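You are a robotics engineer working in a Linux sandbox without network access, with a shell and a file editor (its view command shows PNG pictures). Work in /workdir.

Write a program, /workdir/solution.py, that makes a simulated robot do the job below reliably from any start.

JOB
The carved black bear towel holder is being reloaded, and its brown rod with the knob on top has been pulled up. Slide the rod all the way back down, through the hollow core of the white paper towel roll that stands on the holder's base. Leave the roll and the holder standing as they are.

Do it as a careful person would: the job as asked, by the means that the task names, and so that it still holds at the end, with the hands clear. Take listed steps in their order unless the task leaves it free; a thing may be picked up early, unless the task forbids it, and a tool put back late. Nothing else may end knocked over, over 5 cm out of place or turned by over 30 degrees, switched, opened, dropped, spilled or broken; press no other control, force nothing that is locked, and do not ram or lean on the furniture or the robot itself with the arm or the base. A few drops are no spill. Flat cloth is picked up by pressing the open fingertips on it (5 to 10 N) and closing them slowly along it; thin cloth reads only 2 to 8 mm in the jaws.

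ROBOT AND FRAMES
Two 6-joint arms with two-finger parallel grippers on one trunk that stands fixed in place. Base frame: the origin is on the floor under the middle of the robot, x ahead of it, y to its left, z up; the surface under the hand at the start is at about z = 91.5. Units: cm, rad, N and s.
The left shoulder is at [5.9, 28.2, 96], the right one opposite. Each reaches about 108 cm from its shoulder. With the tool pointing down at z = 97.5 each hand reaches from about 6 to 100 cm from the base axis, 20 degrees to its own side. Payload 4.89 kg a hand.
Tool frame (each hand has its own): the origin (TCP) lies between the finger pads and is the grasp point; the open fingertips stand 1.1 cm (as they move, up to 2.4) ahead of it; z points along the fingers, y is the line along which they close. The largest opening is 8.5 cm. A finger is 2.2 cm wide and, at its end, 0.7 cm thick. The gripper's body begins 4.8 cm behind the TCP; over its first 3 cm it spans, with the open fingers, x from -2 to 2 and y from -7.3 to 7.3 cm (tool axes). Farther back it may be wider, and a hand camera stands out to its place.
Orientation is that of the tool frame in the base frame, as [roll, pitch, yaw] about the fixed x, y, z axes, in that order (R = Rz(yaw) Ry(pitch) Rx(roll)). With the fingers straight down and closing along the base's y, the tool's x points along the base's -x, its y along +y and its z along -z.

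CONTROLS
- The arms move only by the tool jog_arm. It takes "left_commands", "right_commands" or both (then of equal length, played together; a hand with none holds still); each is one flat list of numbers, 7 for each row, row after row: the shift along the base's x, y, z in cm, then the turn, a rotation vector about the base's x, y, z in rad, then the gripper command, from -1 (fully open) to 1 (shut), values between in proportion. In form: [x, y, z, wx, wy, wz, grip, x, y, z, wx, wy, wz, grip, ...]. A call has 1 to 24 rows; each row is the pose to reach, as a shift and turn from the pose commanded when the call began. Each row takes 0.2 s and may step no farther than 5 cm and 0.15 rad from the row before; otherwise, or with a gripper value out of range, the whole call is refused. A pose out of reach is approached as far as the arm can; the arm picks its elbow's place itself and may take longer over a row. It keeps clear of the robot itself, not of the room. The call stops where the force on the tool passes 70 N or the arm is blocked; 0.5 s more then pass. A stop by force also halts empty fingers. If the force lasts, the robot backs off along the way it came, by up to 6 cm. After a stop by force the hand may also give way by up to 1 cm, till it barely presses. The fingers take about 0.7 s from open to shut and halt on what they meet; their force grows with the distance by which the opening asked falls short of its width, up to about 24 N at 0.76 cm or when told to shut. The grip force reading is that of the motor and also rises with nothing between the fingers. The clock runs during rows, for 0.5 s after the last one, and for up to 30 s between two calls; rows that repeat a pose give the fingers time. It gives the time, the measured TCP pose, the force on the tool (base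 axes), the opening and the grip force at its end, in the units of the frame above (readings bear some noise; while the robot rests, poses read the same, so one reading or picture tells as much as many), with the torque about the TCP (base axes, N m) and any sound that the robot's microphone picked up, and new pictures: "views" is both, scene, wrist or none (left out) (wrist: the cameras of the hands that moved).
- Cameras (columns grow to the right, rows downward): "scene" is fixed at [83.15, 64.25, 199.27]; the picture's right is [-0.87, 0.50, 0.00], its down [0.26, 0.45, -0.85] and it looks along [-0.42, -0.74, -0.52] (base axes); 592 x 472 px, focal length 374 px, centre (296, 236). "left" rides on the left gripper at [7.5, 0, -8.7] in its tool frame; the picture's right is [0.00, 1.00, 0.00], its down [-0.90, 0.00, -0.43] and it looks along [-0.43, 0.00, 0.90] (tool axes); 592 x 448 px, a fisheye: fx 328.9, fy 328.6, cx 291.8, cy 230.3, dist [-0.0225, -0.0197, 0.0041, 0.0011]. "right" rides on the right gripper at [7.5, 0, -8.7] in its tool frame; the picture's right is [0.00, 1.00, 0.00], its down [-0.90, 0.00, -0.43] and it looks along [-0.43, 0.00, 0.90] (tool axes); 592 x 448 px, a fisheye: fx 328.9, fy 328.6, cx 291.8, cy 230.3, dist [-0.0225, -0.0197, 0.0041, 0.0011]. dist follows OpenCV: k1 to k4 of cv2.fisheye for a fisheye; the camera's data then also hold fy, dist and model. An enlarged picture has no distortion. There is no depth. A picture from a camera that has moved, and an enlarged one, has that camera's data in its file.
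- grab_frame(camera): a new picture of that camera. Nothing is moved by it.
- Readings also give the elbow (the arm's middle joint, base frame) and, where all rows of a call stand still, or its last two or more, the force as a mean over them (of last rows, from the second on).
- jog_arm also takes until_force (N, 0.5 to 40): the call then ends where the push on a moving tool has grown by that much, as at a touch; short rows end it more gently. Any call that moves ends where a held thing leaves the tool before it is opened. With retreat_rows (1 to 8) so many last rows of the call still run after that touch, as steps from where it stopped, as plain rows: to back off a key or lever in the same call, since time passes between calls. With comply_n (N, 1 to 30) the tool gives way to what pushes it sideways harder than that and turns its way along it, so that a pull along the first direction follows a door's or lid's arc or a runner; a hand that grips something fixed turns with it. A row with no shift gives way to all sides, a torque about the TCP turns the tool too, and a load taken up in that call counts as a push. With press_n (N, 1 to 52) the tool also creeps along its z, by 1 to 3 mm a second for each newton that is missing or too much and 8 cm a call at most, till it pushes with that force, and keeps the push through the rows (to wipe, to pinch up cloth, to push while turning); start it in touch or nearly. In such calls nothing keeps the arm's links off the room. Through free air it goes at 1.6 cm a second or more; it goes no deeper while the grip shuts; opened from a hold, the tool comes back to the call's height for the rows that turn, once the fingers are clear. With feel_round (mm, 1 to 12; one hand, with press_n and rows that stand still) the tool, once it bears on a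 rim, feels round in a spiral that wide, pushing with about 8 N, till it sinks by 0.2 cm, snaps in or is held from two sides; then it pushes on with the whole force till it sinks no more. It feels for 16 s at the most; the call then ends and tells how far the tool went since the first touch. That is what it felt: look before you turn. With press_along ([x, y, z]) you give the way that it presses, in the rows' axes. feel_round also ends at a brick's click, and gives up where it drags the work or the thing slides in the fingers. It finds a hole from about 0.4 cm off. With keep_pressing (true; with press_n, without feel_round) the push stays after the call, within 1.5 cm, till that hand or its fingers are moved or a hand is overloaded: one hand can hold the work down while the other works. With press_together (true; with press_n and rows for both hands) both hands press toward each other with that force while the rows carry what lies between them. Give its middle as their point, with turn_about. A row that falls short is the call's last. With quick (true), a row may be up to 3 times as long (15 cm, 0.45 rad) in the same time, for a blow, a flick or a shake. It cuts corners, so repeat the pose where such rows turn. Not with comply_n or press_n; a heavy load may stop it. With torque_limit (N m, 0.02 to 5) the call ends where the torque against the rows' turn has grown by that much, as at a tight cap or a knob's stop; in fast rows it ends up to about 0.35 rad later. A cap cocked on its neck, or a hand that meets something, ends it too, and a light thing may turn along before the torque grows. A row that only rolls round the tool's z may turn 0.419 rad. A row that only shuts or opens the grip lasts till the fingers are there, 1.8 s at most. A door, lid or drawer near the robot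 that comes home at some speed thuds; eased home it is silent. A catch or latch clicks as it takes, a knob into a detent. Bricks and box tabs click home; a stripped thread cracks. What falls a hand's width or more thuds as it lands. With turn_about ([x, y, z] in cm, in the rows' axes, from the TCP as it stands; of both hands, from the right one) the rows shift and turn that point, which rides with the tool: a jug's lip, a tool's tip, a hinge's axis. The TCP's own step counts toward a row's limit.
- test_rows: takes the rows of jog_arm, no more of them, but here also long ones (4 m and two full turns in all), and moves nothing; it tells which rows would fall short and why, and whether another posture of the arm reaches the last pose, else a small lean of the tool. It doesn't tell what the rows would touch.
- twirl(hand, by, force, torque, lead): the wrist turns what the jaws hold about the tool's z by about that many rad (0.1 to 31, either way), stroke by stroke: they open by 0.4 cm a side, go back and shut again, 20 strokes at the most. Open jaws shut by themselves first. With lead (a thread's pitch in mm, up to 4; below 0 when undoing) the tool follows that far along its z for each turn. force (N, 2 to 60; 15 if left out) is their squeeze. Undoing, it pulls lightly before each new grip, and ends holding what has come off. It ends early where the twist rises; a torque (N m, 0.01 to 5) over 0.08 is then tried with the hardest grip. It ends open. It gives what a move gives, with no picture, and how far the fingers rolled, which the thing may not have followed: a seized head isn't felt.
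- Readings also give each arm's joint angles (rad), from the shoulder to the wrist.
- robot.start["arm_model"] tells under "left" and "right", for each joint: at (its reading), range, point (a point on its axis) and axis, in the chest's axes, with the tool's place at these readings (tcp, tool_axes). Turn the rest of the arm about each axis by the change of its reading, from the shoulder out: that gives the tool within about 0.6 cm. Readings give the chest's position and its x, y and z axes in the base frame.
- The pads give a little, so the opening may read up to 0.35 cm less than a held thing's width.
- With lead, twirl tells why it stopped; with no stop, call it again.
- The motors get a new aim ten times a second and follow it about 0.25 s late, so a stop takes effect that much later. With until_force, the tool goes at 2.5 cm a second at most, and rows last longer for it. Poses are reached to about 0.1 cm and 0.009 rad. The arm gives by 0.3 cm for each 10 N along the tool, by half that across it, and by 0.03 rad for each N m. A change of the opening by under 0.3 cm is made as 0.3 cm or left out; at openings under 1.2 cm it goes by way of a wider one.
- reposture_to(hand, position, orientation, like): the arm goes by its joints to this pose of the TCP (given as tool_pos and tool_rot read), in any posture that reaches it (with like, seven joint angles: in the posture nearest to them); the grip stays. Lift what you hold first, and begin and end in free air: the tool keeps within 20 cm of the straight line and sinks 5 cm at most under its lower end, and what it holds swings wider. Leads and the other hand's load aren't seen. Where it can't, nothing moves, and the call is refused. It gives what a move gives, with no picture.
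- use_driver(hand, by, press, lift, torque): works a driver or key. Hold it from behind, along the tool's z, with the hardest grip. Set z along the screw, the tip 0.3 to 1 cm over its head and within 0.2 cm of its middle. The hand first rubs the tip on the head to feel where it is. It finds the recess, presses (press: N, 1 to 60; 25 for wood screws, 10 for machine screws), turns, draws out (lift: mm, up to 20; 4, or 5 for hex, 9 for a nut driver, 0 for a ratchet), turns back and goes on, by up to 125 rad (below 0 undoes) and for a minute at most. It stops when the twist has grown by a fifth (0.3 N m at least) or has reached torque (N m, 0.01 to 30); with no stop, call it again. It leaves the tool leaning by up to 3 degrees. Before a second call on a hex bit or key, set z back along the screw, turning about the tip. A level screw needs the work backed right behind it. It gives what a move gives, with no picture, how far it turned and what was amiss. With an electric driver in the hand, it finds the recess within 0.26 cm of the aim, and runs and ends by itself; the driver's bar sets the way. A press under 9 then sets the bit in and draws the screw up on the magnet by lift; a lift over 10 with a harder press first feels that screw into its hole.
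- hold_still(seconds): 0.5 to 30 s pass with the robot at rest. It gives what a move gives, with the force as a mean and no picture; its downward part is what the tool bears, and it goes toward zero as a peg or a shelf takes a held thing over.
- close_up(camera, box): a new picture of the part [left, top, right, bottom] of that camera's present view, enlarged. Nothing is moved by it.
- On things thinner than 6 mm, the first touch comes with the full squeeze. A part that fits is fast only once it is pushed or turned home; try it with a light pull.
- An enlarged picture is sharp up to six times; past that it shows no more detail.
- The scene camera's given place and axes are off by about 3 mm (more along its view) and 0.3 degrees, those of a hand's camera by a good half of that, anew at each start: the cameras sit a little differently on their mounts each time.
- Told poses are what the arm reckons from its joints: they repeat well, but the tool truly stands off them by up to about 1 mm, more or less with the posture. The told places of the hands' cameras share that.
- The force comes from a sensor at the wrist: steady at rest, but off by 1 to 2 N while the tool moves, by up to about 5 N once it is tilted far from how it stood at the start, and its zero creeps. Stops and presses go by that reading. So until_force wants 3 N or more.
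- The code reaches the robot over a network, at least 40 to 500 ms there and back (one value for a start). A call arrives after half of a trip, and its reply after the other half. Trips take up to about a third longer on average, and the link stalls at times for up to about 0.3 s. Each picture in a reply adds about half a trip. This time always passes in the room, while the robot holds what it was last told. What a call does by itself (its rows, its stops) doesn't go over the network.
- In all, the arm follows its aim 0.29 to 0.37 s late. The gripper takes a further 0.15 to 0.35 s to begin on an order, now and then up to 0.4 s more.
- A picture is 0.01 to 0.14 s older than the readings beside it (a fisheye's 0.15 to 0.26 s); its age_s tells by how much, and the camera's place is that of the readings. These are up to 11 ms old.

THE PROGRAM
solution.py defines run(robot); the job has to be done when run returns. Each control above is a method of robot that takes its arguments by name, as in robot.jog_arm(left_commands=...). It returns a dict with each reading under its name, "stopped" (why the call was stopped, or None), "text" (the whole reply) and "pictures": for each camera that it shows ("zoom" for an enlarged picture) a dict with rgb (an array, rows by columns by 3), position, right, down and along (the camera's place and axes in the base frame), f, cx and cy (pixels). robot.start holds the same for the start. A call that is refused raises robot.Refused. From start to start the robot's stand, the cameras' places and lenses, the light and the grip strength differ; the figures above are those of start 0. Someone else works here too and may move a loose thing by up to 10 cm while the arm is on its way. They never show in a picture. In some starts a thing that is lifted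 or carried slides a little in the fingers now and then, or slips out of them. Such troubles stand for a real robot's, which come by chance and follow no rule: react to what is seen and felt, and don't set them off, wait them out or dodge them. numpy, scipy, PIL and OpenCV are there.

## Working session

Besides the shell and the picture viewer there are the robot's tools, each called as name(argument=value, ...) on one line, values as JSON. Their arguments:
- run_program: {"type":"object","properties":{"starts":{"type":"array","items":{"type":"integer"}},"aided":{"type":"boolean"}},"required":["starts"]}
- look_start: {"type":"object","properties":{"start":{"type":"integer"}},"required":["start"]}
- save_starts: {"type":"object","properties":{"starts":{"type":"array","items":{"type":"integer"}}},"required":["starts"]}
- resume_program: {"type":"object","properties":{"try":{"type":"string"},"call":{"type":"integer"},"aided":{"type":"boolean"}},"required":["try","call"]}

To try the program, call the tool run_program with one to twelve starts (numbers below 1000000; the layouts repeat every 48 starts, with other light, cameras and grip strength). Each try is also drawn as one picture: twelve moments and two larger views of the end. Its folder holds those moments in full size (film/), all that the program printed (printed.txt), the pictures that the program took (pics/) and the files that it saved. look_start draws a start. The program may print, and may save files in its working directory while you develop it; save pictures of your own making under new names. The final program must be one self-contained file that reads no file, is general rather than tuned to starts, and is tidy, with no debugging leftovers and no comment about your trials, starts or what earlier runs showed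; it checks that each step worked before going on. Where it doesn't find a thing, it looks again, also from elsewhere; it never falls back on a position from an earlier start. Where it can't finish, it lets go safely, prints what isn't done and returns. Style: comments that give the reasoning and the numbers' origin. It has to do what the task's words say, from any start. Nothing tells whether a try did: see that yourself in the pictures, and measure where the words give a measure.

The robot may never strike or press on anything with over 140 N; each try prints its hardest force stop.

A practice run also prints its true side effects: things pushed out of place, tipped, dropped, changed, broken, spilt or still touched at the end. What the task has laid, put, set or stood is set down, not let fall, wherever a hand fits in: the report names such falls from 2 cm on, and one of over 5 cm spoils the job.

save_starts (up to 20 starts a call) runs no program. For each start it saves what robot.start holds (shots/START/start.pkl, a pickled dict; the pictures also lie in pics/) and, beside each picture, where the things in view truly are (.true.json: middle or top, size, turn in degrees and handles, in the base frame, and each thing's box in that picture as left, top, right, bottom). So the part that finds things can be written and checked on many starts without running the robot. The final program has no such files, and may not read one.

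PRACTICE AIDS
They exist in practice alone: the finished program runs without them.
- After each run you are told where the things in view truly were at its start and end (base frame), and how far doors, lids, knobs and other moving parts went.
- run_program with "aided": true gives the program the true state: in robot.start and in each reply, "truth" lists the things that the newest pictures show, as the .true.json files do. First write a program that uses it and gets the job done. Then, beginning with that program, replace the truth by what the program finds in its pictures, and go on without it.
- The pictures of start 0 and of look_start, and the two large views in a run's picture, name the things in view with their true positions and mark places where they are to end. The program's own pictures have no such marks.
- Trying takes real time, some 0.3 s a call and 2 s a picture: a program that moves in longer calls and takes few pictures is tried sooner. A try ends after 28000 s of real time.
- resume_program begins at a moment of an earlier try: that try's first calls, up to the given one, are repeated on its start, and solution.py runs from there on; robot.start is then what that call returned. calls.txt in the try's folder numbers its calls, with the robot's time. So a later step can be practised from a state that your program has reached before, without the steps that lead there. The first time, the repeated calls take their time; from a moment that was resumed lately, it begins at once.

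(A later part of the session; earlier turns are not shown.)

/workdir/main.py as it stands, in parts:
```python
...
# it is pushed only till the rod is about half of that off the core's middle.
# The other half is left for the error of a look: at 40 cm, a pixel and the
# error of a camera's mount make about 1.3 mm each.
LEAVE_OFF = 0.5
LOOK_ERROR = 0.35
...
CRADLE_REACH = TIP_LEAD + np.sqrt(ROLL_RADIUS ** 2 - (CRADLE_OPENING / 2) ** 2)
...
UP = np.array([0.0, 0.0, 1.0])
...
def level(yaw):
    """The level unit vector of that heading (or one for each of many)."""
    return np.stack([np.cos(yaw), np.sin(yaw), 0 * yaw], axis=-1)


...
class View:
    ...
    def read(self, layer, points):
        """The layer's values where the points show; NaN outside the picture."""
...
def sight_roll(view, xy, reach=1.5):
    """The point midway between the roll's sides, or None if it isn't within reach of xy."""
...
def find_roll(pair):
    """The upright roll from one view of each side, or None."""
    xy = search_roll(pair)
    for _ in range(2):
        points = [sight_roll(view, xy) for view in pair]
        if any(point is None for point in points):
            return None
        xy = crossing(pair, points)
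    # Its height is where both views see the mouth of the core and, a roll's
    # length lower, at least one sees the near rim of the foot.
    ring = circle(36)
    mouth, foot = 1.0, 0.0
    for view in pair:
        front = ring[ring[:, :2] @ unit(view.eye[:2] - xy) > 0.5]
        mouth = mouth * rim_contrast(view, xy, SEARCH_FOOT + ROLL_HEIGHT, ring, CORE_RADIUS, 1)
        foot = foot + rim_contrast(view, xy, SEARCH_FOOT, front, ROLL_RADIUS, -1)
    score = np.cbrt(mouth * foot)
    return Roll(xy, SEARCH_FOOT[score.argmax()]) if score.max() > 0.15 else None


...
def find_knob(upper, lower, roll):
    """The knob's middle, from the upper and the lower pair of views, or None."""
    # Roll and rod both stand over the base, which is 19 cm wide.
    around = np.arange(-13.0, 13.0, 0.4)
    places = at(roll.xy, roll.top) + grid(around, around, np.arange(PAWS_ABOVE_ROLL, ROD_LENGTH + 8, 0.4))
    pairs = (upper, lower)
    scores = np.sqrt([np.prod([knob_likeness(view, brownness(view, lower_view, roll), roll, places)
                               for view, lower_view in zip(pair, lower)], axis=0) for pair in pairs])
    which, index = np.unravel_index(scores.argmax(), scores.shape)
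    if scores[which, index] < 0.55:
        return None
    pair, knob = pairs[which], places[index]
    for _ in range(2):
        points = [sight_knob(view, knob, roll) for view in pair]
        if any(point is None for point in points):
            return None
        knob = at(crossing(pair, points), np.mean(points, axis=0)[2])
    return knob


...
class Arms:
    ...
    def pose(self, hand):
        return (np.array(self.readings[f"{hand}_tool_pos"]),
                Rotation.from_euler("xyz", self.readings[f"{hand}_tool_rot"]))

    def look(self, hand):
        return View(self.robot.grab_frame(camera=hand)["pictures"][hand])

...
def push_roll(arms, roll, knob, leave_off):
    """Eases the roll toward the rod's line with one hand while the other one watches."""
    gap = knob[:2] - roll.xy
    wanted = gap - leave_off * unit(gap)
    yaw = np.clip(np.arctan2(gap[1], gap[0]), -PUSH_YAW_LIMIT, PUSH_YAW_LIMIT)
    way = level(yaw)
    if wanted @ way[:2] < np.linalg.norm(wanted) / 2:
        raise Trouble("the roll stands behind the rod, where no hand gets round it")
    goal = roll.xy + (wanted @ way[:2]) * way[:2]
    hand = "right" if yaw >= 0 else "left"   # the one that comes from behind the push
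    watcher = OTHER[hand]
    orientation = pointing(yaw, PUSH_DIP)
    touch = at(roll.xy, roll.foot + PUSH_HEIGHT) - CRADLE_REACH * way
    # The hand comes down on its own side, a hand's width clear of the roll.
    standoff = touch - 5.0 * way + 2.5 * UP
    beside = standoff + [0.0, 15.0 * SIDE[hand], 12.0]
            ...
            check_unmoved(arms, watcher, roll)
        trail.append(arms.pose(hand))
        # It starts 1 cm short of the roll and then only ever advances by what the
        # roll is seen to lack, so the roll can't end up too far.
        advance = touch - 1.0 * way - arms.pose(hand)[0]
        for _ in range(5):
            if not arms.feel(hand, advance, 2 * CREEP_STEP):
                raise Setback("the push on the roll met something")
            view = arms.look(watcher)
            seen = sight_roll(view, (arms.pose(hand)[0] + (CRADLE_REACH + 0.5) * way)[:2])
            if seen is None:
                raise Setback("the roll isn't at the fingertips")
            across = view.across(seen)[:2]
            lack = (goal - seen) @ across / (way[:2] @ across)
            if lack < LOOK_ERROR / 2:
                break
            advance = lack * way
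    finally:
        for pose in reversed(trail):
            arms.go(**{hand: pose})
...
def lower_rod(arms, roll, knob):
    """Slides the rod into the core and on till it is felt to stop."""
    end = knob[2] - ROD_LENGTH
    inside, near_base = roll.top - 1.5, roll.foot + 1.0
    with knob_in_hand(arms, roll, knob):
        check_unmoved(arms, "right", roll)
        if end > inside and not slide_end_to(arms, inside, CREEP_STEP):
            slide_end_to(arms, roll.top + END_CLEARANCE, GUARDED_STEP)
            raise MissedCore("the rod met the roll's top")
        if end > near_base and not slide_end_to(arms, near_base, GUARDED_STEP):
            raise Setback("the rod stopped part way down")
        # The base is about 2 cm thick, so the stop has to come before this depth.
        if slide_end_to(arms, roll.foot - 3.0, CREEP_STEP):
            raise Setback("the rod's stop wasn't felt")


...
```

```bash
cd /workdir && python3 - <<'E'
s=open('main.py').read()
def rep(a,b):
    global s
    assert s.count(a)==1,a
    s=s.replace(a,b)
rep('''    score = np.cbrt(mouth * foot)
    return Roll''','''    score = np.cbrt(mouth * foot)
    # Rims that differ from the paper by less than 15 % could be mere shading.
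    return Roll''')
rep('''    if scores[which, index] < 0.55:
        return None
''','''    # A knob fills nearly all of its boxes; a bare shaft or the snout, half at most.
    if scores[which, index] < 0.55:
        return None
''')
rep('''    inside, near_base = roll.top - 1.5, roll.foot + 1.0
''','''    # The hand creeps where the rod's end may touch: till it is well inside the
    # core's mouth, and again from a little over the base.
    inside, near_base = roll.top - 1.5, roll.foot + 1.0
''')
rep('''    way = level(yaw)
    if wanted @''','''    way = level(yaw)
    # A push that the limit turns aside has to make good half of the way at least.
    if wanted @''')
rep('''            view = arms.look(watcher)
            seen = sight_roll(view, (arms.pose(hand)[0] + (CRADLE_REACH + 0.5) * way)[:2])
''','''            view = arms.look(watcher)
            # The roll is now between 0 and 1 cm ahead of the fingertips.
            seen = sight_roll(view, (arms.pose(hand)[0] + (CRADLE_REACH + 0.5) * way)[:2])
''')
rep('''# The other half is left for the error of a look: at 40 cm, a pixel and the
# error of a camera's mount make about 1.3 mm each.
''','''# Of the rest, 3.5 mm are allowed for the error of a look: at 40 cm, a pixel and
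# the error of a camera's mount make about 1.3 mm each, in each of two views.
''')
rep('''    plane = corner + np.arange(0, 2 * half_width, cell)[:, None, None] * across \\
        + np.arange(0, height, cell)[:, None] * UP
''','''    plane = (corner + np.arange(0, 2 * half_width, cell)[:, None, None] * across
             + np.arange(0, height, cell)[:, None] * UP)
''')
open('main.py','w').write(s)
E
cp main.py solution.py && python3 -c "import solution" && awk '{ if (length($0)>112) print FILENAME": "FNR": "length($0)}' solution.py; grep -n -i "truth\|pickle\|open(\|global\|trial\|start" solution.py; sed -n '/the steps/,$p' solution.py
```

```text
351:        self.readings = dict(robot.start)
456:        # It starts 1 cm short of the roll and then only ever advances by what the
# ---------------------------------------------------------------- the steps

def go_to_lookout(arms, lookout, look):
    """Brings both hands there and gives their two views."""
    x, y, lift, yaw = lookout
    height, dip = look
    arms.go(**{hand: (np.array([x, side * y, height + lift]), pointing(side * np.radians(yaw), dip))
               for hand, side in SIDE.items()})
    return [arms.look(hand) for hand in SIDE]


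def survey(arms):
    """Finds the roll and the knob's middle. The hands stay where they see the roll."""
    for lookout in LOOKOUTS:
        upper = go_to_lookout(arms, lookout, UPPER_LOOK)
        lower = go_to_lookout(arms, lookout, LOWER_LOOK)
        roll = find_roll(lower)
        knob = None if roll is None else find_knob(upper, lower, roll)
        if knob is not None:
            return roll, knob
    raise Trouble("no look-out shows " + ("an upright roll" if roll is None else "the rod's knob"))


def check_unmoved(arms, watcher, roll):
    """Someone may move the roll, or the holder with it, while a hand is on its way."""
    seen = sight_roll(arms.look(watcher), roll.xy)
    if seen is None or np.linalg.norm(seen - roll.xy) > LOOK_ERROR:
        raise Setback("the roll is no longer where it was seen")


def push_roll(arms, roll, knob, leave_off):
    """Eases the roll toward the rod's line with one hand while the other one watches."""
    gap = knob[:2] - roll.xy
    wanted = gap - leave_off * unit(gap)
    yaw = np.clip(np.arctan2(gap[1], gap[0]), -PUSH_YAW_LIMIT, PUSH_YAW_LIMIT)
    way = level(yaw)
    # A push that the limit turns aside has to make good half of the way at least.
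    if wanted @ way[:2] < np.linalg.norm(wanted) / 2:
        raise Trouble("the roll stands behind the rod, where no hand gets round it")
    goal = roll.xy + (wanted @ way[:2]) * way[:2]
    hand = "right" if yaw >= 0 else "left"   # the one that comes from behind the push
    watcher = OTHER[hand]
    orientation = pointing(yaw, PUSH_DIP)
    touch = at(roll.xy, roll.foot + PUSH_HEIGHT) - CRADLE_REACH * way
    # The hand comes down on its own side, a hand's width clear of the roll.
    standoff = touch - 5.0 * way + 2.5 * UP
    beside = standoff + [0.0, 15.0 * SIDE[hand], 12.0]
    trail = []
    arms.opening[hand] = CRADLE_OPENING
    try:
        for place in (beside, standoff):
            trail.append(arms.pose(hand))
            arms.go(**{hand: (place, orientation)})
            check_unmoved(arms, watcher, roll)
        trail.append(arms.pose(hand))
        # It starts 1 cm short of the roll and then only ever advances by what the
        # roll is seen to lack, so the roll can't end up too far.
        advance = touch - 1.0 * way - arms.pose(hand)[0]
        for _ in range(5):
            if not arms.feel(hand, advance, 2 * CREEP_STEP):
                raise Setback("the push on the roll met something")
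            view = arms.look(watcher)
            # The roll is now between 0 and 1 cm ahead of the fingertips.
            seen = sight_roll(view, (arms.pose(hand)[0] + (CRADLE_REACH + 0.5) * way)[:2])
            if seen is None:
                raise Setback("the roll isn't at the fingertips")
            across = view.across(seen)[:2]
            lack = (goal - seen) @ across / (way[:2] @ across)
            if lack < LOOK_ERROR / 2:
                break
            advance = lack * way
    finally:
        for pose in reversed(trail):
            arms.go(**{hand: pose})
        arms.opening[hand] = FULL_OPENING


def holds_knob(arms):
    """The pads give by up to 0.35 cm; the shaft would read 2 cm less."""
    return abs(arms.readings["left_gripper_width"] - 2 * KNOB_RADIUS) < 0.6


@contextmanager
def knob_in_hand(arms, roll, knob):
    """Takes the knob with the left hand; afterwards lets go and withdraws, come what may.
    The rod stays where it is let go, as it rubs in the paws."""
    ahead, orientation = level(KNOB_YAW), pointing(KNOB_YAW, 0.0)
    standoff = knob - (KNOB_AHEAD + KNOB_STANDOFF) * ahead
    lookout = arms.pose("left")
    try:
        arms.go(left=(standoff, orientation))
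        check_unmoved(arms, "right", roll)
        if sight_knob(arms.look("left"), knob, roll) is None:
            raise Setback("the knob isn't in front of the fingers")
        if not arms.feel("left", KNOB_STANDOFF * ahead, GUARDED_STEP):
            raise Setback("the hand met something on its way to the knob")
        check_unmoved(arms, "right", roll)
        arms.set_jaws("left", 0.0)
        if not holds_knob(arms):
            raise Setback("the fingers didn't close on the knob")
        yield
    finally:
        arms.set_jaws("left", KNOB_RELEASE)
        arms.go(left=(at(standoff, arms.pose("left")[0][2]), orientation))
        arms.opening["left"] = FULL_OPENING
        arms.go(left=lookout)


def slide_end_to(arms, height, step):
    """Slides the held rod till its lower end is at that height. Tells whether it got there."""
    free = arms.feel("left", (height + ROD_LENGTH - arms.pose("left")[0][2]) * UP, step)
    if not holds_knob(arms):
        raise Setback("the knob slipped out of the fingers")
    return free


def lower_rod(arms, roll, knob):
    """Slides the rod into the core and on till it is felt to stop."""
    end = knob[2] - ROD_LENGTH
    # The hand creeps where the rod's end may touch: till it is well inside the
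    # core's mouth, and again from a little over the base.
    inside, near_base = roll.top - 1.5, roll.foot + 1.0
    with knob_in_hand(arms, roll, knob):
        check_unmoved(arms, "right", roll)
        if end > inside and not slide_end_to(arms, inside, CREEP_STEP):
            slide_end_to(arms, roll.top + END_CLEARANCE, GUARDED_STEP)
            raise MissedCore("the rod met the roll's top")
        if end > near_base and not slide_end_to(arms, near_base, GUARDED_STEP):
            raise Setback("the rod stopped part way down")
        # The base is about 2 cm thick, so the stop has to come before this depth.
        if slide_end_to(arms, roll.foot - 3.0, CREEP_STEP):
            raise Setback("the rod's stop wasn't felt")


def raise_rod(arms, roll, knob):
    """Lifts a rod that is down beside the core, so that the roll can go under it."""
    with knob_in_hand(arms, roll, knob):
        slide_end_to(arms, roll.top + END_CLEARANCE, GUARDED_STEP)


def thread_roll(arms):
    """Looks and takes the step that is due, till the rod is both felt and seen to be home."""
    leave_off, felt_stop = LEAVE_OFF, False
    for _ in range(ROUNDS):
        roll, knob = survey(arms)
        off = np.linalg.norm(knob[:2] - roll.xy)
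        end = knob[2] - ROD_LENGTH
        in_core = end < roll.top - 1.0 and off < CORE_RADIUS
        print(f"The rod is {off:.1f} cm off the core's middle, its end {end - roll.foot:.1f} cm over the base.")
        # At home, the rod's end sits in the base, under the roll's foot.
        if felt_stop and in_core and end < roll.foot:
            return
        felt_stop = False
        try:
            if in_core or off < leave_off + LOOK_ERROR:
                lower_rod(arms, roll, knob)
                felt_stop = True
            elif end < roll.top + END_CLEARANCE / 2:
                raise_rod(arms, roll, knob)
            else:
                push_roll(arms, roll, knob, leave_off)
        except Setback as setback:
            print(f"Looking again: {setback}.")
            if isinstance(setback, MissedCore):
                leave_off /= 2   # the look was off by more than was allowed for
    raise Trouble(f"it wasn't found home in {ROUNDS} looks")


def run(robot):
    try:
        thread_roll(Arms(robot))
    except (Trouble, robot.Refused) as trouble:
        print(f"Not done: the rod isn't known to be all the way down in the roll's core; {trouble}.")
    else:
        print("Done: the rod is all the way down in the roll's core, and the hands are clear.")
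```

run_program(starts=[1033,2042,3051,4060,5069,6078,7087,8096,9105,10114,11123,12132])

```text
start 1033: the program ran to its end; ended at 77 s after 45 calls; force stops 0; side effects: none; picture: runs/014_start1033/film.png
truly, at the start (base frame, cm): towel holder rod middle [61.5, 2.2, 149.0], slid to 30.91 (shut 0.0, open 31.0); paper towel roll middle [56.7, 1.0, 107.4], turned -90.0 degrees; carved bear towel holder middle [66.2, 1.0, 120.6], turned -90.0 degrees; wooden match middle [78.6, -28.3, 97.7], turned 27.0 degrees; wooden match middle [78.6, -29.7, 97.7], turned -27.0 degrees; small matchbox middle [76.5, -39.3, 96.7], turned -90.0 degrees; small matchbox tray middle [76.5, -39.3, 96.5], slid to 0.0 (shut 0.0, open 3.8); glass baking dish middle [80.5, 30.5, 99.5], turned -90.0 degrees; ice cream scoop middle [80.5, 30.5, 98.5], turned -90.0 degrees; match holder middle [77.5, -29.0, 95.6], turned -90.0 degrees; large matchbox middle [75.5, -39.5, 93.9], turned -90.0 degrees; large matchbox tray middle [75.5, -39.5, 93.3], slid to 0.0 (shut 0.0, open 7.7); iron dish middle [75.5, -39.5, 92.2], turned -90.0 degrees; dish rack middle [83.5, 35.5, 99.3], turned -90.0 degrees; whistling kettle lid middle [90.0, -22.5, 105.0], turned -82.0 degrees
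truly, at the end (base frame, cm): towel holder rod middle [61.4, 2.1, 118.1], slid to -0.0 (shut 0.0, open 31.0); paper towel roll middle [61.0, 2.0, 107.4], turned -93.0 degrees; carved bear towel holder middle [66.2, 0.9, 120.6], turned -89.0 degrees
truly, parts that move: towel holder rod slides from 0 (shut) to 310 (open) mm: 309.1 at the start, -0 to 309.1 on the way, -0 at the end; small matchbox tray slides from 0 (shut) to 38 (open) mm: 0 at the start, 0 to 0 on the way, 0 at the end; large matchbox tray slides from 0 (shut) to 77 (open) mm: 0 at the start, 0 to 0 on the way, 0 at the end; dish cabinet left drawer slides from 0 (shut) to 424 (open) mm: 0 at the start, 0 to 0 on the way, 0 at the end; dishwasher start button slides from 0 (shut) to 2 (open) mm: -0 at the start, -0 to -0 on the way, -0 at the end; dishwasher cancel button slides from 0 (shut) to 2 (open) mm: -0 at the start, -0 to -0 on the way, -0 at the end; dishwasher heated dry button slides from 0 (shut) to 2 (open) mm: -0 at the start, -0 to -0 on the way, -0 at the end; cup cabinet left door turns from 0 (shut) to 105 (open) degrees: 0 at the start, 0 to 0 on the way, 0 at the end
The rod is 5.0 cm off the core's middle, its end 29.8 cm over the base.
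The rod is 0.6 cm off the core's middle, its end 29.8 cm over the base.
The rod is 0.6 cm off the core's middle, its end -1.4 cm over the base.
Done: the rod is all the way down in the roll's core, and the hands are clear.

start 2042: the program ran to its end; ended at 87 s after 45 calls; force stops 0; side effects: none; picture: runs/014_start2042/film.png
truly, at the start (base frame, cm): towel holder rod middle [61.5, -2.8, 149.0], slid to 30.91 (shut 0.0, open 31.0); paper towel roll middle [56.7, -4.0, 107.4], turned -90.0 degrees; carved bear towel holder middle [66.2, -4.0, 120.6], turned -90.0 degrees; wooden match middle [78.6, -33.3, 97.7], turned 27.0 degrees; wooden match middle [78.6, -34.7, 97.7], turned -27.0 degrees; ice cream scoop middle [80.5, 25.5, 98.5], turned -90.0 degrees; glass baking dish middle [80.5, 25.5, 99.5], turned -90.0 degrees; match holder middle [77.5, -34.0, 95.6], turned -90.0 degrees; small matchbox middle [76.5, -44.3, 96.7], turned -90.0 degrees; small matchbox tray middle [76.5, -44.3, 96.5], slid to 0.0 (shut 0.0, open 3.8); large matchbox middle [75.5, -44.5, 93.9], turned -90.0 degrees; large matchbox tray middle [75.5, -44.5, 93.3], slid to 0.0 (shut 0.0, open 7.7); dish rack middle [83.5, 30.5, 99.3], turned -90.0 degrees; iron dish middle [75.5, -44.5, 92.2], turned -90.0 degrees; whistling kettle lid middle [90.0, -27.5, 105.0], turned -82.0 degrees; utensil cup middle [85.0, 46.0, 101.7], turned -90.0 degrees
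truly, at the end (base frame, cm): towel holder rod middle [61.2, -3.3, 118.1], slid to -0.0 (shut 0.0, open 31.0); paper towel roll middle [60.7, -3.8, 107.4], turned -93.0 degrees; carved bear towel holder middle [65.9, -4.3, 120.6], turned -88.0 degrees
truly, parts that move: towel holder rod slides from 0 (shut) to 310 (open) mm: 309.1 at the start, -0 to 309.1 on the way, -0 at the end; small matchbox tray slides from 0 (shut) to 38 (open) mm: 0 at the start, 0 to 0 on the way, 0 at the end; large matchbox tray slides from 0 (shut) to 77 (open) mm: 0 at the start, 0 to 0 on the way, 0 at the end; dish cabinet left drawer slides from 0 (shut) to 424 (open) mm: 0 at the start, 0 to 0 on the way, 0 at the end; dishwasher start button slides from 0 (shut) to 2 (open) mm: -0 at the start, -0 to -0 on the way, -0 at the end; dishwasher cancel button slides from 0 (shut) to 2 (open) mm: -0 at the start, -0 to -0 on the way, -0 at the end; dishwasher heated dry button slides from 0 (shut) to 2 (open) mm: -0 at the start, -0 to -0 on the way, -0 at the end; dishwasher rinse button slides from 0 (shut) to 2 (open) mm: -0 at the start, -0 to -0 on the way, -0 at the end
The rod is 4.7 cm off the core's middle, its end 30.0 cm over the base.
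The rod is 0.5 cm off the core's middle, its end 30.0 cm over the base.
The rod is 0.8 cm off the core's middle, its end -1.1 cm over the base.
Done: the rod is all the way down in the roll's core, and the hands are clear.

start 3051: the program ran to its end; ended at 79 s after 45 calls; force stops 0; side effects: none; picture: runs/014_start3051/film.png
truly, at the start (base frame, cm): towel holder rod middle [51.5, 2.2, 149.0], slid to 30.91 (shut 0.0, open 31.0); paper towel roll middle [46.7, 1.0, 107.4], turned -90.0 degrees; wooden match middle [66.4, -28.3, 97.7], turned 153.0 degrees; carved bear towel holder middle [56.2, 1.0, 120.6], turned -90.0 degrees; wooden match middle [66.4, -29.7, 97.7], turned -153.0 degrees; wooden match middle [67.5, -27.6, 97.7], turned 90.0 degrees; wooden match middle [67.5, -30.4, 97.7], turned -90.0 degrees; wooden match middle [68.6, -28.3, 97.7], turned 27.0 degrees; wooden match middle [68.6, -29.7, 97.7], turned -27.0 degrees; glass baking dish middle [70.5, 30.5, 99.5], turned -90.0 degrees; ice cream scoop middle [70.5, 30.5, 98.5], turned -90.0 degrees; small matchbox middle [66.5, -39.3, 96.7], turned -90.0 degrees; small matchbox tray middle [66.5, -39.3, 96.5], slid to 0.0 (shut 0.0, open 3.8); match holder middle [67.5, -29.0, 95.6], turned -90.0 degrees; large matchbox middle [65.5, -39.5, 93.9], turned -90.0 degrees; large matchbox tray middle [65.5, -39.5, 93.3], slid to 0.0 (shut 0.0, open 7.7)
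truly, at the end (base frame, cm): towel holder rod middle [51.3, 1.9, 118.1], slid to -0.0 (shut 0.0, open 31.0); paper towel roll middle [50.9, 1.5, 107.4], turned -94.0 degrees; carved bear towel holder middle [56.0, 0.8, 120.6], turned -89.0 degrees
truly, parts that move: towel holder rod slides from 0 (shut) to 310 (open) mm: 309.1 at the start, 0 to 309.1 on the way, -0 at the end; small matchbox tray slides from 0 (shut) to 38 (open) mm: 0 at the start, 0 to 0 on the way, 0 at the end; large matchbox tray slides from 0 (shut) to 77 (open) mm: 0 at the start, 0 to 0 on the way, 0 at the end; cup cabinet left door turns from 0 (shut) to 105 (open) degrees: 0 at the start, 0 to 0 on the way, 0 at the end; dishwasher start button slides from 0 (shut) to 2 (open) mm: -0 at the start, -0 to -0 on the way, -0 at the end; dishwasher rinse button slides from 0 (shut) to 2 (open) mm: -0 at the start, -0 to -0 on the way, -0 at the end; dishwasher quick button slides from 0 (shut) to 2 (open) mm: -0 at the start, -0 to -0 on the way, -0 at the end; dreamcatcher turns from -60 (shut) to 60 (open) degrees: 0 at the start, 0 to 0 on the way, 0 at the end
The rod is 5.0 cm off the core's middle, its end 29.8 cm over the base.
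The rod is 0.5 cm off the core's middle, its end 29.8 cm over the base.
The rod is 0.6 cm off the core's middle, its end -1.2 cm over the base.
Done: the rod is all the way down in the roll's core, and the hands are clear.

start 4060: the program ran to its end; ended at 77 s after 45 calls; force stops 0; side effects: none; picture: runs/014_start4060/film.png
truly, at the start (base frame, cm): towel holder rod middle [56.5, 2.2, 149.0], slid to 30.91 (shut 0.0, open 31.0); paper towel roll middle [51.7, 1.0, 107.4], turned -90.0 degrees; carved bear towel holder middle [61.2, 1.0, 120.6], turned -90.0 degrees; wooden match middle [72.5, -27.6, 97.7], turned 90.0 degrees; wooden match middle [72.5, -30.4, 97.7], turned -90.0 degrees; wooden match middle [73.6, -28.3, 97.7], turned 27.0 degrees; wooden match middle [73.6, -29.7, 97.7], turned -27.0 degrees; glass baking dish middle [75.5, 30.5, 99.5], turned -90.0 degrees; ice cream scoop middle [75.5, 30.5, 98.5], turned -90.0 degrees; small matchbox middle [71.5, -39.3, 96.7], turned -90.0 degrees; small matchbox tray middle [71.5, -39.3, 96.5], slid to 0.0 (shut 0.0, open 3.8); match holder middle [72.5, -29.0, 95.6], turned -90.0 degrees; large matchbox middle [70.5, -39.5, 93.9], turned -90.0 degrees; large matchbox tray middle [70.5, -39.5, 93.3], slid to 0.0 (shut 0.0, open 7.7); iron dish middle [70.5, -39.5, 92.2], turned -90.0 degrees; dish rack middle [78.5, 35.5, 99.3], turned -90.0 degrees
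truly, at the end (base frame, cm): towel holder rod middle [56.5, 2.2, 118.1], slid to -0.0 (shut 0.0, open 31.0); paper towel roll middle [55.9, 2.1, 107.4], turned -93.0 degrees; carved bear towel holder middle [61.2, 1.0, 120.6], turned -90.0 degrees
truly, parts that move: towel holder rod slides from 0 (shut) to 310 (open) mm: 309.1 at the start, -0 to 309.1 on the way, -0 at the end; small matchbox tray slides from 0 (shut) to 38 (open) mm: 0 at the start, 0 to 0 on the way, 0 at the end; large matchbox tray slides from 0 (shut) to 77 (open) mm: 0 at the start, 0 to 0 on the way, 0 at the end; cup cabinet left door turns from 0 (shut) to 105 (open) degrees: 0 at the start, 0 to 0 on the way, 0 at the end; dish cabinet left drawer slides from 0 (shut) to 424 (open) mm: 0 at the start, 0 to 0 on the way, 0 at the end; dishwasher start button slides from 0 (shut) to 2 (open) mm: -0 at the start, -0 to -0 on the way, -0 at the end; dishwasher cancel button slides from 0 (shut) to 2 (open) mm: -0 at the start, -0 to -0 on the way, -0 at the end; dishwasher heated dry button slides from 0 (shut) to 2 (open) mm: -0 at the start, -0 to -0 on the way, -0 at the end
The rod is 4.9 cm off the core's middle, its end 30.1 cm over the base.
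The rod is 0.6 cm off the core's middle, its end 30.1 cm over the base.
The rod is 0.6 cm off the core's middle, its end -1.2 cm over the base.
Done: the rod is all the way down in the roll's core, and the hands are clear.

start 5069: the program ran to its end; ended at 82 s after 45 calls; force stops 0; side effects: none; picture: runs/014_start5069/film.png
truly, at the start (base frame, cm): towel holder rod middle [61.5, 2.2, 149.0], slid to 30.91 (shut 0.0, open 31.0); paper towel roll middle [56.7, 1.0, 107.4], turned -90.0 degrees; carved bear towel holder middle [66.2, 1.0, 120.6], turned -90.0 degrees; wooden match middle [78.6, -28.3, 97.7], turned 27.0 degrees; wooden match middle [78.6, -29.7, 97.7], turned -27.0 degrees; small matchbox middle [76.5, -39.3, 96.7], turned -90.0 degrees; small matchbox tray middle [76.5, -39.3, 96.5], slid to 0.0 (shut 0.0, open 3.8); glass baking dish middle [80.5, 30.5, 99.5], turned -90.0 degrees; ice cream scoop middle [80.5, 30.5, 98.5], turned -90.0 degrees; match holder middle [77.5, -29.0, 95.6], turned -90.0 degrees; large matchbox middle [75.5, -39.5, 93.9], turned -90.0 degrees; large matchbox tray middle [75.5, -39.5, 93.3], slid to 0.0 (shut 0.0, open 7.7); iron dish middle [75.5, -39.5, 92.2], turned -90.0 degrees; dish rack middle [83.5, 35.5, 99.3], turned -90.0 degrees; whistling kettle lid middle [90.0, -22.5, 105.0], turned -82.0 degrees
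truly, at the end (base frame, cm): towel holder rod middle [61.5, 2.2, 118.1], slid to -0.0 (shut 0.0, open 31.0); paper towel roll middle [61.0, 2.1, 107.4], turned -93.0 degrees; carved bear towel holder middle [66.2, 1.0, 120.6], turned -90.0 degrees
truly, parts that move: towel holder rod slides from 0 (shut) to 310 (open) mm: 309.1 at the start, -0 to 309.1 on the way, -0 at the end; small matchbox tray slides from 0 (shut) to 38 (open) mm: 0 at the start, 0 to 0 on the way, 0 at the end; large matchbox tray slides from 0 (shut) to 77 (open) mm: 0 at the start, 0 to 0 on the way, 0 at the end; dish cabinet left drawer slides from 0 (shut) to 424 (open) mm: 0 at the start, 0 to 0 on the way, 0 at the end; dishwasher start button slides from 0 (shut) to 2 (open) mm: -0 at the start, -0 to -0 on the way, -0 at the end; dishwasher cancel button slides from 0 (shut) to 2 (open) mm: -0 at the start, -0 to -0 on the way, -0 at the end; dishwasher heated dry button slides from 0 (shut) to 2 (open) mm: -0 at the start, -0 to -0 on the way, -0 at the end; cup cabinet left door turns from 0 (shut) to 105 (open) degrees: 0 at the start, 0 to 0 on the way, 0 at the end
The rod is 4.9 cm off the core's middle, its end 29.9 cm over the base.
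The rod is 0.5 cm off the core's middle, its end 29.9 cm over the base.
The rod is 0.6 cm off the core's middle, its end -1.0 cm over the base.
Done: the rod is all the way down in the roll's core, and the hands are clear.

start 6078: the program ran to its end; ended at 81 s after 45 calls; force stops 0; side effects: none; picture: runs/014_start6078/film.png
truly, at the start (base frame, cm): towel holder rod middle [61.5, -2.8, 149.0], slid to 30.91 (shut 0.0, open 31.0); paper towel roll middle [56.7, -4.0, 107.4], turned -90.0 degrees; carved bear towel holder middle [66.2, -4.0, 120.6], turned -90.0 degrees; wooden match middle [78.6, -33.3, 97.7], turned 27.0 degrees; wooden match middle [78.6, -34.7, 97.7], turned -27.0 degrees; ice cream scoop middle [80.5, 25.5, 98.5], turned -90.0 degrees; glass baking dish middle [80.5, 25.5, 99.5], turned -90.0 degrees; match holder middle [77.5, -34.0, 95.6], turned -90.0 degrees; small matchbox middle [76.5, -44.3, 96.7], turned -90.0 degrees; small matchbox tray middle [76.5, -44.3, 96.5], slid to 0.0 (shut 0.0, open 3.8); large matchbox middle [75.5, -44.5, 93.9], turned -90.0 degrees; large matchbox tray middle [75.5, -44.5, 93.3], slid to 0.0 (shut 0.0, open 7.7); dish rack middle [83.5, 30.5, 99.3], turned -90.0 degrees; iron dish middle [75.5, -44.5, 92.2], turned -90.0 degrees; whistling kettle lid middle [90.0, -27.5, 105.0], turned -82.0 degrees; utensil cup middle [85.0, 46.0, 101.7], turned -90.0 degrees
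truly, at the end (base frame, cm): towel holder rod middle [61.2, -3.2, 118.1], slid to -0.0 (shut 0.0, open 31.0); paper towel roll middle [61.0, -3.8, 107.4], turned -93.0 degrees; carved bear towel holder middle [65.9, -4.3, 120.6], turned -88.0 degrees
truly, parts that move: towel holder rod slides from 0 (shut) to 310 (open) mm: 309.1 at the start, 0 to 309.1 on the way, -0 at the end; small matchbox tray slides from 0 (shut) to 38 (open) mm: 0 at the start, 0 to 0 on the way, 0 at the end; large matchbox tray slides from 0 (shut) to 77 (open) mm: 0 at the start, 0 to 0 on the way, 0 at the end; dish cabinet left drawer slides from 0 (shut) to 424 (open) mm: 0 at the start, 0 to 0 on the way, 0 at the end; dishwasher start button slides from 0 (shut) to 2 (open) mm: -0 at the start, -0 to -0 on the way, -0 at the end; dishwasher cancel button slides from 0 (shut) to 2 (open) mm: -0 at the start, -0 to -0 on the way, -0 at the end; dishwasher heated dry button slides from 0 (shut) to 2 (open) mm: -0 at the start, -0 to -0 on the way, -0 at the end; dishwasher rinse button slides from 0 (shut) to 2 (open) mm: -0 at the start, -0 to -0 on the way, -0 at the end
The rod is 4.8 cm off the core's middle, its end 30.0 cm over the base.
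The rod is 0.6 cm off the core's middle, its end 29.9 cm over the base.
The rod is 0.7 cm off the core's middle, its end -1.0 cm over the base.
Done: the rod is all the way down in the roll's core, and the hands are clear.

start 7087: the program ran to its end; ended at 93 s after 45 calls; force stops 0; side effects: none; picture: runs/014_start7087/film.png
truly, at the start (base frame, cm): towel holder rod middle [51.5, 2.2, 149.0], slid to 30.91 (shut 0.0, open 31.0); paper towel roll middle [46.7, 1.0, 107.4], turned -90.0 degrees; wooden match middle [66.4, -28.3, 97.7], turned 153.0 degrees; carved bear towel holder middle [56.2, 1.0, 120.6], turned -90.0 degrees; wooden match middle [66.4, -29.7, 97.7], turned -153.0 degrees; wooden match middle [67.5, -27.6, 97.7], turned 90.0 degrees; wooden match middle [67.5, -30.4, 97.7], turned -90.0 degrees; wooden match middle [68.6, -28.3, 97.7], turned 27.0 degrees; wooden match middle [68.6, -29.7, 97.7], turned -27.0 degrees; glass baking dish middle [70.5, 30.5, 99.5], turned -90.0 degrees; ice cream scoop middle [70.5, 30.5, 98.5], turned -90.0 degrees; small matchbox middle [66.5, -39.3, 96.7], turned -90.0 degrees; small matchbox tray middle [66.5, -39.3, 96.5], slid to 0.0 (shut 0.0, open 3.8); match holder middle [67.5, -29.0, 95.6], turned -90.0 degrees; large matchbox middle [65.5, -39.5, 93.9], turned -90.0 degrees; large matchbox tray middle [65.5, -39.5, 93.3], slid to 0.0 (shut 0.0, open 7.7)
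truly, at the end (base frame, cm): towel holder rod middle [51.5, 2.3, 118.1], slid to -0.0 (shut 0.0, open 31.0); paper towel roll middle [50.9, 2.3, 107.4], turned -93.0 degrees; carved bear towel holder middle [56.2, 1.1, 120.6], turned -90.0 degrees
truly, parts that move: towel holder rod slides from 0 (shut) to 310 (open) mm: 309.1 at the start, -0 to 309.1 on the way, -0 at the end; small matchbox tray slides from 0 (shut) to 38 (open) mm: 0 at the start, 0 to 0 on the way, 0 at the end; large matchbox tray slides from 0 (shut) to 77 (open) mm: 0 at the start, 0 to 0 on the way, 0 at the end; cup cabinet left door turns from 0 (shut) to 105 (open) degrees: 0 at the start, 0 to 0 on the way, 0 at the end; dishwasher start button slides from 0 (shut) to 2 (open) mm: -0 at the start, -0 to -0 on the way, -0 at the end; dishwasher cancel button slides from 0 (shut) to 2 (open) mm: -0 at the start, -0 to -0 on the way, -0 at the end; dishwasher heated dry button slides from 0 (shut) to 2 (open) mm: -0 at the start, -0 to -0 on the way, -0 at the end; dreamcatcher turns from -60 (shut) to 60 (open) degrees: 0 at the start, 0 to 0 on the way, 0 at the end
The rod is 4.9 cm off the core's middle, its end 30.1 cm over the base.
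The rod is 0.6 cm off the core's middle, its end 30.1 cm over the base.
The rod is 0.6 cm off the core's middle, its end -1.0 cm over the base.
Done: the rod is all the way down in the roll's core, and the hands are clear.

start 8096: the program ran to its end; ended at 91 s after 45 calls; force stops 0; side effects: none; picture: runs/014_start8096/film.png
truly, at the start (base frame, cm): towel holder rod middle [56.5, 2.2, 149.0], slid to 30.91 (shut 0.0, open 31.0); paper towel roll middle [51.7, 1.0, 107.4], turned -90.0 degrees; carved bear towel holder middle [61.2, 1.0, 120.6], turned -90.0 degrees; wooden match middle [72.5, -27.6, 97.7], turned 90.0 degrees; wooden match middle [72.5, -30.4, 97.7], turned -90.0 degrees; wooden match middle [73.6, -28.3, 97.7], turned 27.0 degrees; wooden match middle [73.6, -29.7, 97.7], turned -27.0 degrees; glass baking dish middle [75.5, 30.5, 99.5], turned -90.0 degrees; ice cream scoop middle [75.5, 30.5, 98.5], turned -90.0 degrees; small matchbox middle [71.5, -39.3, 96.7], turned -90.0 degrees; small matchbox tray middle [71.5, -39.3, 96.5], slid to 0.0 (shut 0.0, open 3.8); match holder middle [72.5, -29.0, 95.6], turned -90.0 degrees; large matchbox middle [70.5, -39.5, 93.9], turned -90.0 degrees; large matchbox tray middle [70.5, -39.5, 93.3], slid to 0.0 (shut 0.0, open 7.7); iron dish middle [70.5, -39.5, 92.2], turned -90.0 degrees; dish rack middle [78.5, 35.5, 99.3], turned -90.0 degrees
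truly, at the end (base frame, cm): towel holder rod middle [56.5, 2.1, 118.1], slid to -0.0 (shut 0.0, open 31.0); paper towel roll middle [55.7, 2.0, 107.4], turned -93.0 degrees; carved bear towel holder middle [61.2, 1.0, 120.6], turned -90.0 degrees
truly, parts that move: towel holder rod slides from 0 (shut) to 310 (open) mm: 309.1 at the start, -0 to 309.1 on the way, -0 at the end; small matchbox tray slides from 0 (shut) to 38 (open) mm: 0 at the start, 0 to 0 on the way, 0 at the end; large matchbox tray slides from 0 (shut) to 77 (open) mm: 0 at the start, 0 to 0 on the way, 0 at the end; cup cabinet left door turns from 0 (shut) to 105 (open) degrees: 0 at the start, 0 to 0 on the way, 0 at the end; dish cabinet left drawer slides from 0 (shut) to 424 (open) mm: 0 at the start, 0 to 0 on the way, 0 at the end; dishwasher start button slides from 0 (shut) to 2 (open) mm: -0 at the start, -0 to -0 on the way, -0 at the end; dishwasher cancel button slides from 0 (shut) to 2 (open) mm: -0 at the start, -0 to -0 on the way, -0 at the end; dishwasher heated dry button slides from 0 (shut) to 2 (open) mm: -0 at the start, -0 to -0 on the way, -0 at the end
The rod is 4.7 cm off the core's middle, its end 30.3 cm over the base.
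The rod is 0.6 cm off the core's middle, its end 30.3 cm over the base.
The rod is 0.8 cm off the core's middle, its end -0.9 cm over the base.
Done: the rod is all the way down in the roll's core, and the hands are clear.

start 9105: the program ran to its end; ended at 83 s after 45 calls; force stops 0; side effects: none; picture: runs/014_start9105/film.png
truly, at the start (base frame, cm): towel holder rod middle [61.5, -2.8, 149.0], slid to 30.91 (shut 0.0, open 31.0); paper towel roll middle [56.7, -4.0, 107.4], turned -90.0 degrees; carved bear towel holder middle [66.2, -4.0, 120.6], turned -90.0 degrees; wooden match middle [78.6, -33.3, 97.7], turned 27.0 degrees; wooden match middle [78.6, -34.7, 97.7], turned -27.0 degrees; ice cream scoop middle [80.5, 25.5, 98.5], turned -90.0 degrees; glass baking dish middle [80.5, 25.5, 99.5], turned -90.0 degrees; match holder middle [77.5, -34.0, 95.6], turned -90.0 degrees; small matchbox middle [76.5, -44.3, 96.7], turned -90.0 degrees; large matchbox middle [75.5, -44.5, 93.9], turned -90.0 degrees; large matchbox tray middle [75.5, -44.5, 93.3], slid to 0.0 (shut 0.0, open 7.7); dish rack middle [83.5, 30.5, 99.3], turned -90.0 degrees; iron dish middle [75.5, -44.5, 92.2], turned -90.0 degrees; whistling kettle lid middle [90.0, -27.5, 105.0], turned -82.0 degrees; utensil cup middle [85.0, 46.0, 101.7], turned -90.0 degrees; whistling kettle middle [89.8, -26.2, 102.3], turned -82.0 degrees
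truly, at the end (base frame, cm): towel holder rod middle [61.2, -3.2, 118.1], slid to -0.0 (shut 0.0, open 31.0); paper towel roll middle [60.9, -3.7, 107.4], turned -94.0 degrees; carved bear towel holder middle [66.0, -4.2, 120.6], turned -88.0 degrees
truly, parts that move: towel holder rod slides from 0 (shut) to 310 (open) mm: 309.1 at the start, -0 to 309.1 on the way, -0 at the end; large matchbox tray slides from 0 (shut) to 77 (open) mm: 0 at the start, 0 to 0 on the way, 0 at the end; small matchbox tray slides from 0 (shut) to 38 (open) mm: 0 at the start, 0 to 0 on the way, 0 at the end; dish cabinet left drawer slides from 0 (shut) to 424 (open) mm: 0 at the start, 0 to 0 on the way, 0 at the end; dishwasher start button slides from 0 (shut) to 2 (open) mm: -0 at the start, -0 to -0 on the way, -0 at the end; dishwasher cancel button slides from 0 (shut) to 2 (open) mm: -0 at the start, -0 to -0 on the way, -0 at the end; dishwasher heated dry button slides from 0 (shut) to 2 (open) mm: -0 at the start, -0 to -0 on the way, -0 at the end; dishwasher rinse button slides from 0 (shut) to 2 (open) mm: -0 at the start, -0 to -0 on the way, -0 at the end
The rod is 4.8 cm off the core's middle, its end 29.8 cm over the base.
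The rod is 0.5 cm off the core's middle, its end 29.8 cm over the base.
The rod is 0.7 cm off the core's middle, its end -1.1 cm over the base.
Done: the rod is all the way down in the roll's core, and the hands are clear.

start 10114: the program ran to its end; ended at 77 s after 45 calls; force stops 0; side effects: none; picture: runs/014_start10114/film.png
truly, at the start (base frame, cm): towel holder rod middle [51.5, 2.2, 149.0], slid to 30.91 (shut 0.0, open 31.0); paper towel roll middle [46.7, 1.0, 107.4], turned -90.0 degrees; wooden match middle [66.4, -28.3, 97.7], turned 153.0 degrees; carved bear towel holder middle [56.2, 1.0, 120.6], turned -90.0 degrees; wooden match middle [66.4, -29.7, 97.7], turned -153.0 degrees; wooden match middle [67.5, -27.6, 97.7], turned 90.0 degrees; wooden match middle [67.5, -30.4, 97.7], turned -90.0 degrees; wooden match middle [68.6, -28.3, 97.7], turned 27.0 degrees; wooden match middle [68.6, -29.7, 97.7], turned -27.0 degrees; glass baking dish middle [70.5, 30.5, 99.5], turned -90.0 degrees; ice cream scoop middle [70.5, 30.5, 98.5], turned -90.0 degrees; small matchbox middle [66.5, -39.3, 96.7], turned -90.0 degrees; small matchbox tray middle [66.5, -39.3, 96.5], slid to 0.0 (shut 0.0, open 3.8); match holder middle [67.5, -29.0, 95.6], turned -90.0 degrees; large matchbox middle [65.5, -39.5, 93.9], turned -90.0 degrees; large matchbox tray middle [65.5, -39.5, 93.3], slid to 0.0 (shut 0.0, open 7.7)
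truly, at the end (base frame, cm): towel holder rod middle [51.5, 2.2, 118.1], slid to -0.0 (shut 0.0, open 31.0); paper towel roll middle [50.8, 2.2, 107.4], turned -94.0 degrees; carved bear towel holder middle [56.2, 1.0, 120.6], turned -90.0 degrees
truly, parts that move: towel holder rod slides from 0 (shut) to 310 (open) mm: 309.1 at the start, -0 to 309.1 on the way, -0 at the end; small matchbox tray slides from 0 (shut) to 38 (open) mm: 0 at the start, 0 to 0 on the way, 0 at the end; large matchbox tray slides from 0 (shut) to 77 (open) mm: 0 at the start, 0 to 0 on the way, 0 at the end; cup cabinet left door turns from 0 (shut) to 105 (open) degrees: 0 at the start, 0 to 0 on the way, 0 at the end; dish cabinet left drawer slides from 0 (shut) to 424 (open) mm: 0 at the start, 0 to 0 on the way, 0 at the end; dishwasher start button slides from 0 (shut) to 2 (open) mm: -0 at the start, -0 to -0 on the way, -0 at the end; dreamcatcher turns from -60 (shut) to 60 (open) degrees: 0 at the start, 0 to 0 on the way, 0 at the end
The rod is 4.8 cm off the core's middle, its end 30.0 cm over the base.
The rod is 0.6 cm off the core's middle, its end 30.0 cm over the base.
The rod is 0.6 cm off the core's middle, its end -1.0 cm over the base.
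Done: the rod is all the way down in the roll's core, and the hands are clear.

start 11123: the program ran to its end; ended at 77 s after 45 calls; force stops 0; side effects: none; picture: runs/014_start11123/film.png
truly, at the start (base frame, cm): towel holder rod middle [56.5, 2.2, 149.0], slid to 30.91 (shut 0.0, open 31.0); paper towel roll middle [51.7, 1.0, 107.4], turned -90.0 degrees; carved bear towel holder middle [61.2, 1.0, 120.6], turned -90.0 degrees; wooden match middle [72.5, -27.6, 97.7], turned 90.0 degrees; wooden match middle [72.5, -30.4, 97.7], turned -90.0 degrees; wooden match middle [73.6, -28.3, 97.7], turned 27.0 degrees; wooden match middle [73.6, -29.7, 97.7], turned -27.0 degrees; glass baking dish middle [75.5, 30.5, 99.5], turned -90.0 degrees; ice cream scoop middle [75.5, 30.5, 98.5], turned -90.0 degrees; small matchbox middle [71.5, -39.3, 96.7], turned -90.0 degrees; small matchbox tray middle [71.5, -39.3, 96.5], slid to 0.0 (shut 0.0, open 3.8); match holder middle [72.5, -29.0, 95.6], turned -90.0 degrees; large matchbox middle [70.5, -39.5, 93.9], turned -90.0 degrees; large matchbox tray middle [70.5, -39.5, 93.3], slid to 0.0 (shut 0.0, open 7.7); iron dish middle [70.5, -39.5, 92.2], turned -90.0 degrees; dish rack middle [78.5, 35.5, 99.3], turned -90.0 degrees
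truly, at the end (base frame, cm): towel holder rod middle [56.4, 2.0, 118.1], slid to -0.0 (shut 0.0, open 31.0); paper towel roll middle [56.0, 1.5, 107.4], turned -95.0 degrees; carved bear towel holder middle [61.1, 0.9, 120.6], turned -89.0 degrees
truly, parts that move: towel holder rod slides from 0 (shut) to 310 (open) mm: 309.1 at the start, -0 to 309.1 on the way, -0 at the end; small matchbox tray slides from 0 (shut) to 38 (open) mm: 0 at the start, 0 to 0 on the way, 0 at the end; large matchbox tray slides from 0 (shut) to 77 (open) mm: 0 at the start, 0 to 0 on the way, 0 at the end; cup cabinet left door turns from 0 (shut) to 105 (open) degrees: 0 at the start, 0 to 0 on the way, 0 at the end; dish cabinet left drawer slides from 0 (shut) to 424 (open) mm: 0 at the start, 0 to 0 on the way, 0 at the end; dishwasher start button slides from 0 (shut) to 2 (open) mm: -0 at the start, -0 to -0 on the way, -0 at the end; dishwasher cancel button slides from 0 (shut) to 2 (open) mm: -0 at the start, -0 to -0 on the way, -0 at the end; dreamcatcher turns from -60 (shut) to 60 (open) degrees: 0 at the start, 0 to 0 on the way, 0 at the end
The rod is 4.9 cm off the core's middle, its end 30.2 cm over the base.
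The rod is 0.5 cm off the core's middle, its end 30.1 cm over the base.
The rod is 0.7 cm off the core's middle, its end -1.1 cm over the base.
Done: the rod is all the way down in the roll's core, and the hands are clear.

start 12132: the program ran to its end; ended at 83 s after 45 calls; force stops 0; side effects: none; picture: runs/014_start12132/film.png
truly, at the start (base frame, cm): towel holder rod middle [51.5, 2.2, 149.0], slid to 30.91 (shut 0.0, open 31.0); paper towel roll middle [46.7, 1.0, 107.4], turned -90.0 degrees; wooden match middle [66.4, -28.3, 97.7], turned 153.0 degrees; carved bear towel holder middle [56.2, 1.0, 120.6], turned -90.0 degrees; wooden match middle [66.4, -29.7, 97.7], turned -153.0 degrees; wooden match middle [67.5, -27.6, 97.7], turned 90.0 degrees; wooden match middle [67.5, -30.4, 97.7], turned -90.0 degrees; wooden match middle [68.6, -28.3, 97.7], turned 27.0 degrees; wooden match middle [68.6, -29.7, 97.7], turned -27.0 degrees; glass baking dish middle [70.5, 30.5, 99.5], turned -90.0 degrees; ice cream scoop middle [70.5, 30.5, 98.5], turned -90.0 degrees; small matchbox middle [66.5, -39.3, 96.7], turned -90.0 degrees; small matchbox tray middle [66.5, -39.3, 96.5], slid to 0.0 (shut 0.0, open 3.8); match holder middle [67.5, -29.0, 95.6], turned -90.0 degrees; large matchbox middle [65.5, -39.5, 93.9], turned -90.0 degrees; large matchbox tray middle [65.5, -39.5, 93.3], slid to 0.0 (shut 0.0, open 7.7)
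truly, at the end (base frame, cm): towel holder rod middle [51.5, 2.2, 118.1], slid to -0.0 (shut 0.0, open 31.0); paper towel roll middle [51.0, 1.9, 107.4], turned -95.0 degrees; carved bear towel holder middle [56.2, 1.0, 120.6], turned -90.0 degrees
truly, parts that move: towel holder rod slides from 0 (shut) to 310 (open) mm: 309.1 at the start, -0 to 309.1 on the way, -0 at the end; small matchbox tray slides from 0 (shut) to 38 (open) mm: 0 at the start, 0 to 0 on the way, 0 at the end; large matchbox tray slides from 0 (shut) to 77 (open) mm: 0 at the start, 0 to 0 on the way, 0 at the end; cup cabinet left door turns from 0 (shut) to 105 (open) degrees: 0 at the start, 0 to 0 on the way, 0 at the end; dishwasher start button slides from 0 (shut) to 2 (open) mm: -0 at the start, -0 to -0 on the way, -0 at the end; dreamcatcher turns from -60 (shut) to 60 (open) degrees: 0 at the start, 0 to 0 on the way, 0 at the end
The rod is 4.8 cm off the core's middle, its end 30.0 cm over the base.
The rod is 0.5 cm off the core's middle, its end 29.9 cm over the base.
The rod is 0.6 cm off the core's middle, its end -1.0 cm over the base.
Done: the rod is all the way down in the roll's core, and the hands are clear.
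```

```bash
cd /workdir && cmp main.py solution.py && echo same && python3 -m py_compile solution.py && echo compiles && wc -l solution.py && grep -n -i -E "truth|open\(|pickle|imwrite|\.save\(|start [0-9]|trial" solution.py; ls runs | tail -30
```

```text
same
compiles
575 solution.py
011_start303
011_start404
011_start42
011_start43
011_start44
011_start45
011_start46
011_start47
012_start0
012_start1
012_start2
012_start3
012_start4
012_start5
012_start6
012_start8
013_start2
013_start4
014_start10114
014_start1033
014_start11123
014_start12132
014_start2042
014_start3051
014_start4060
014_start5069
014_start6078
014_start7087
014_start8096
014_start9105
```

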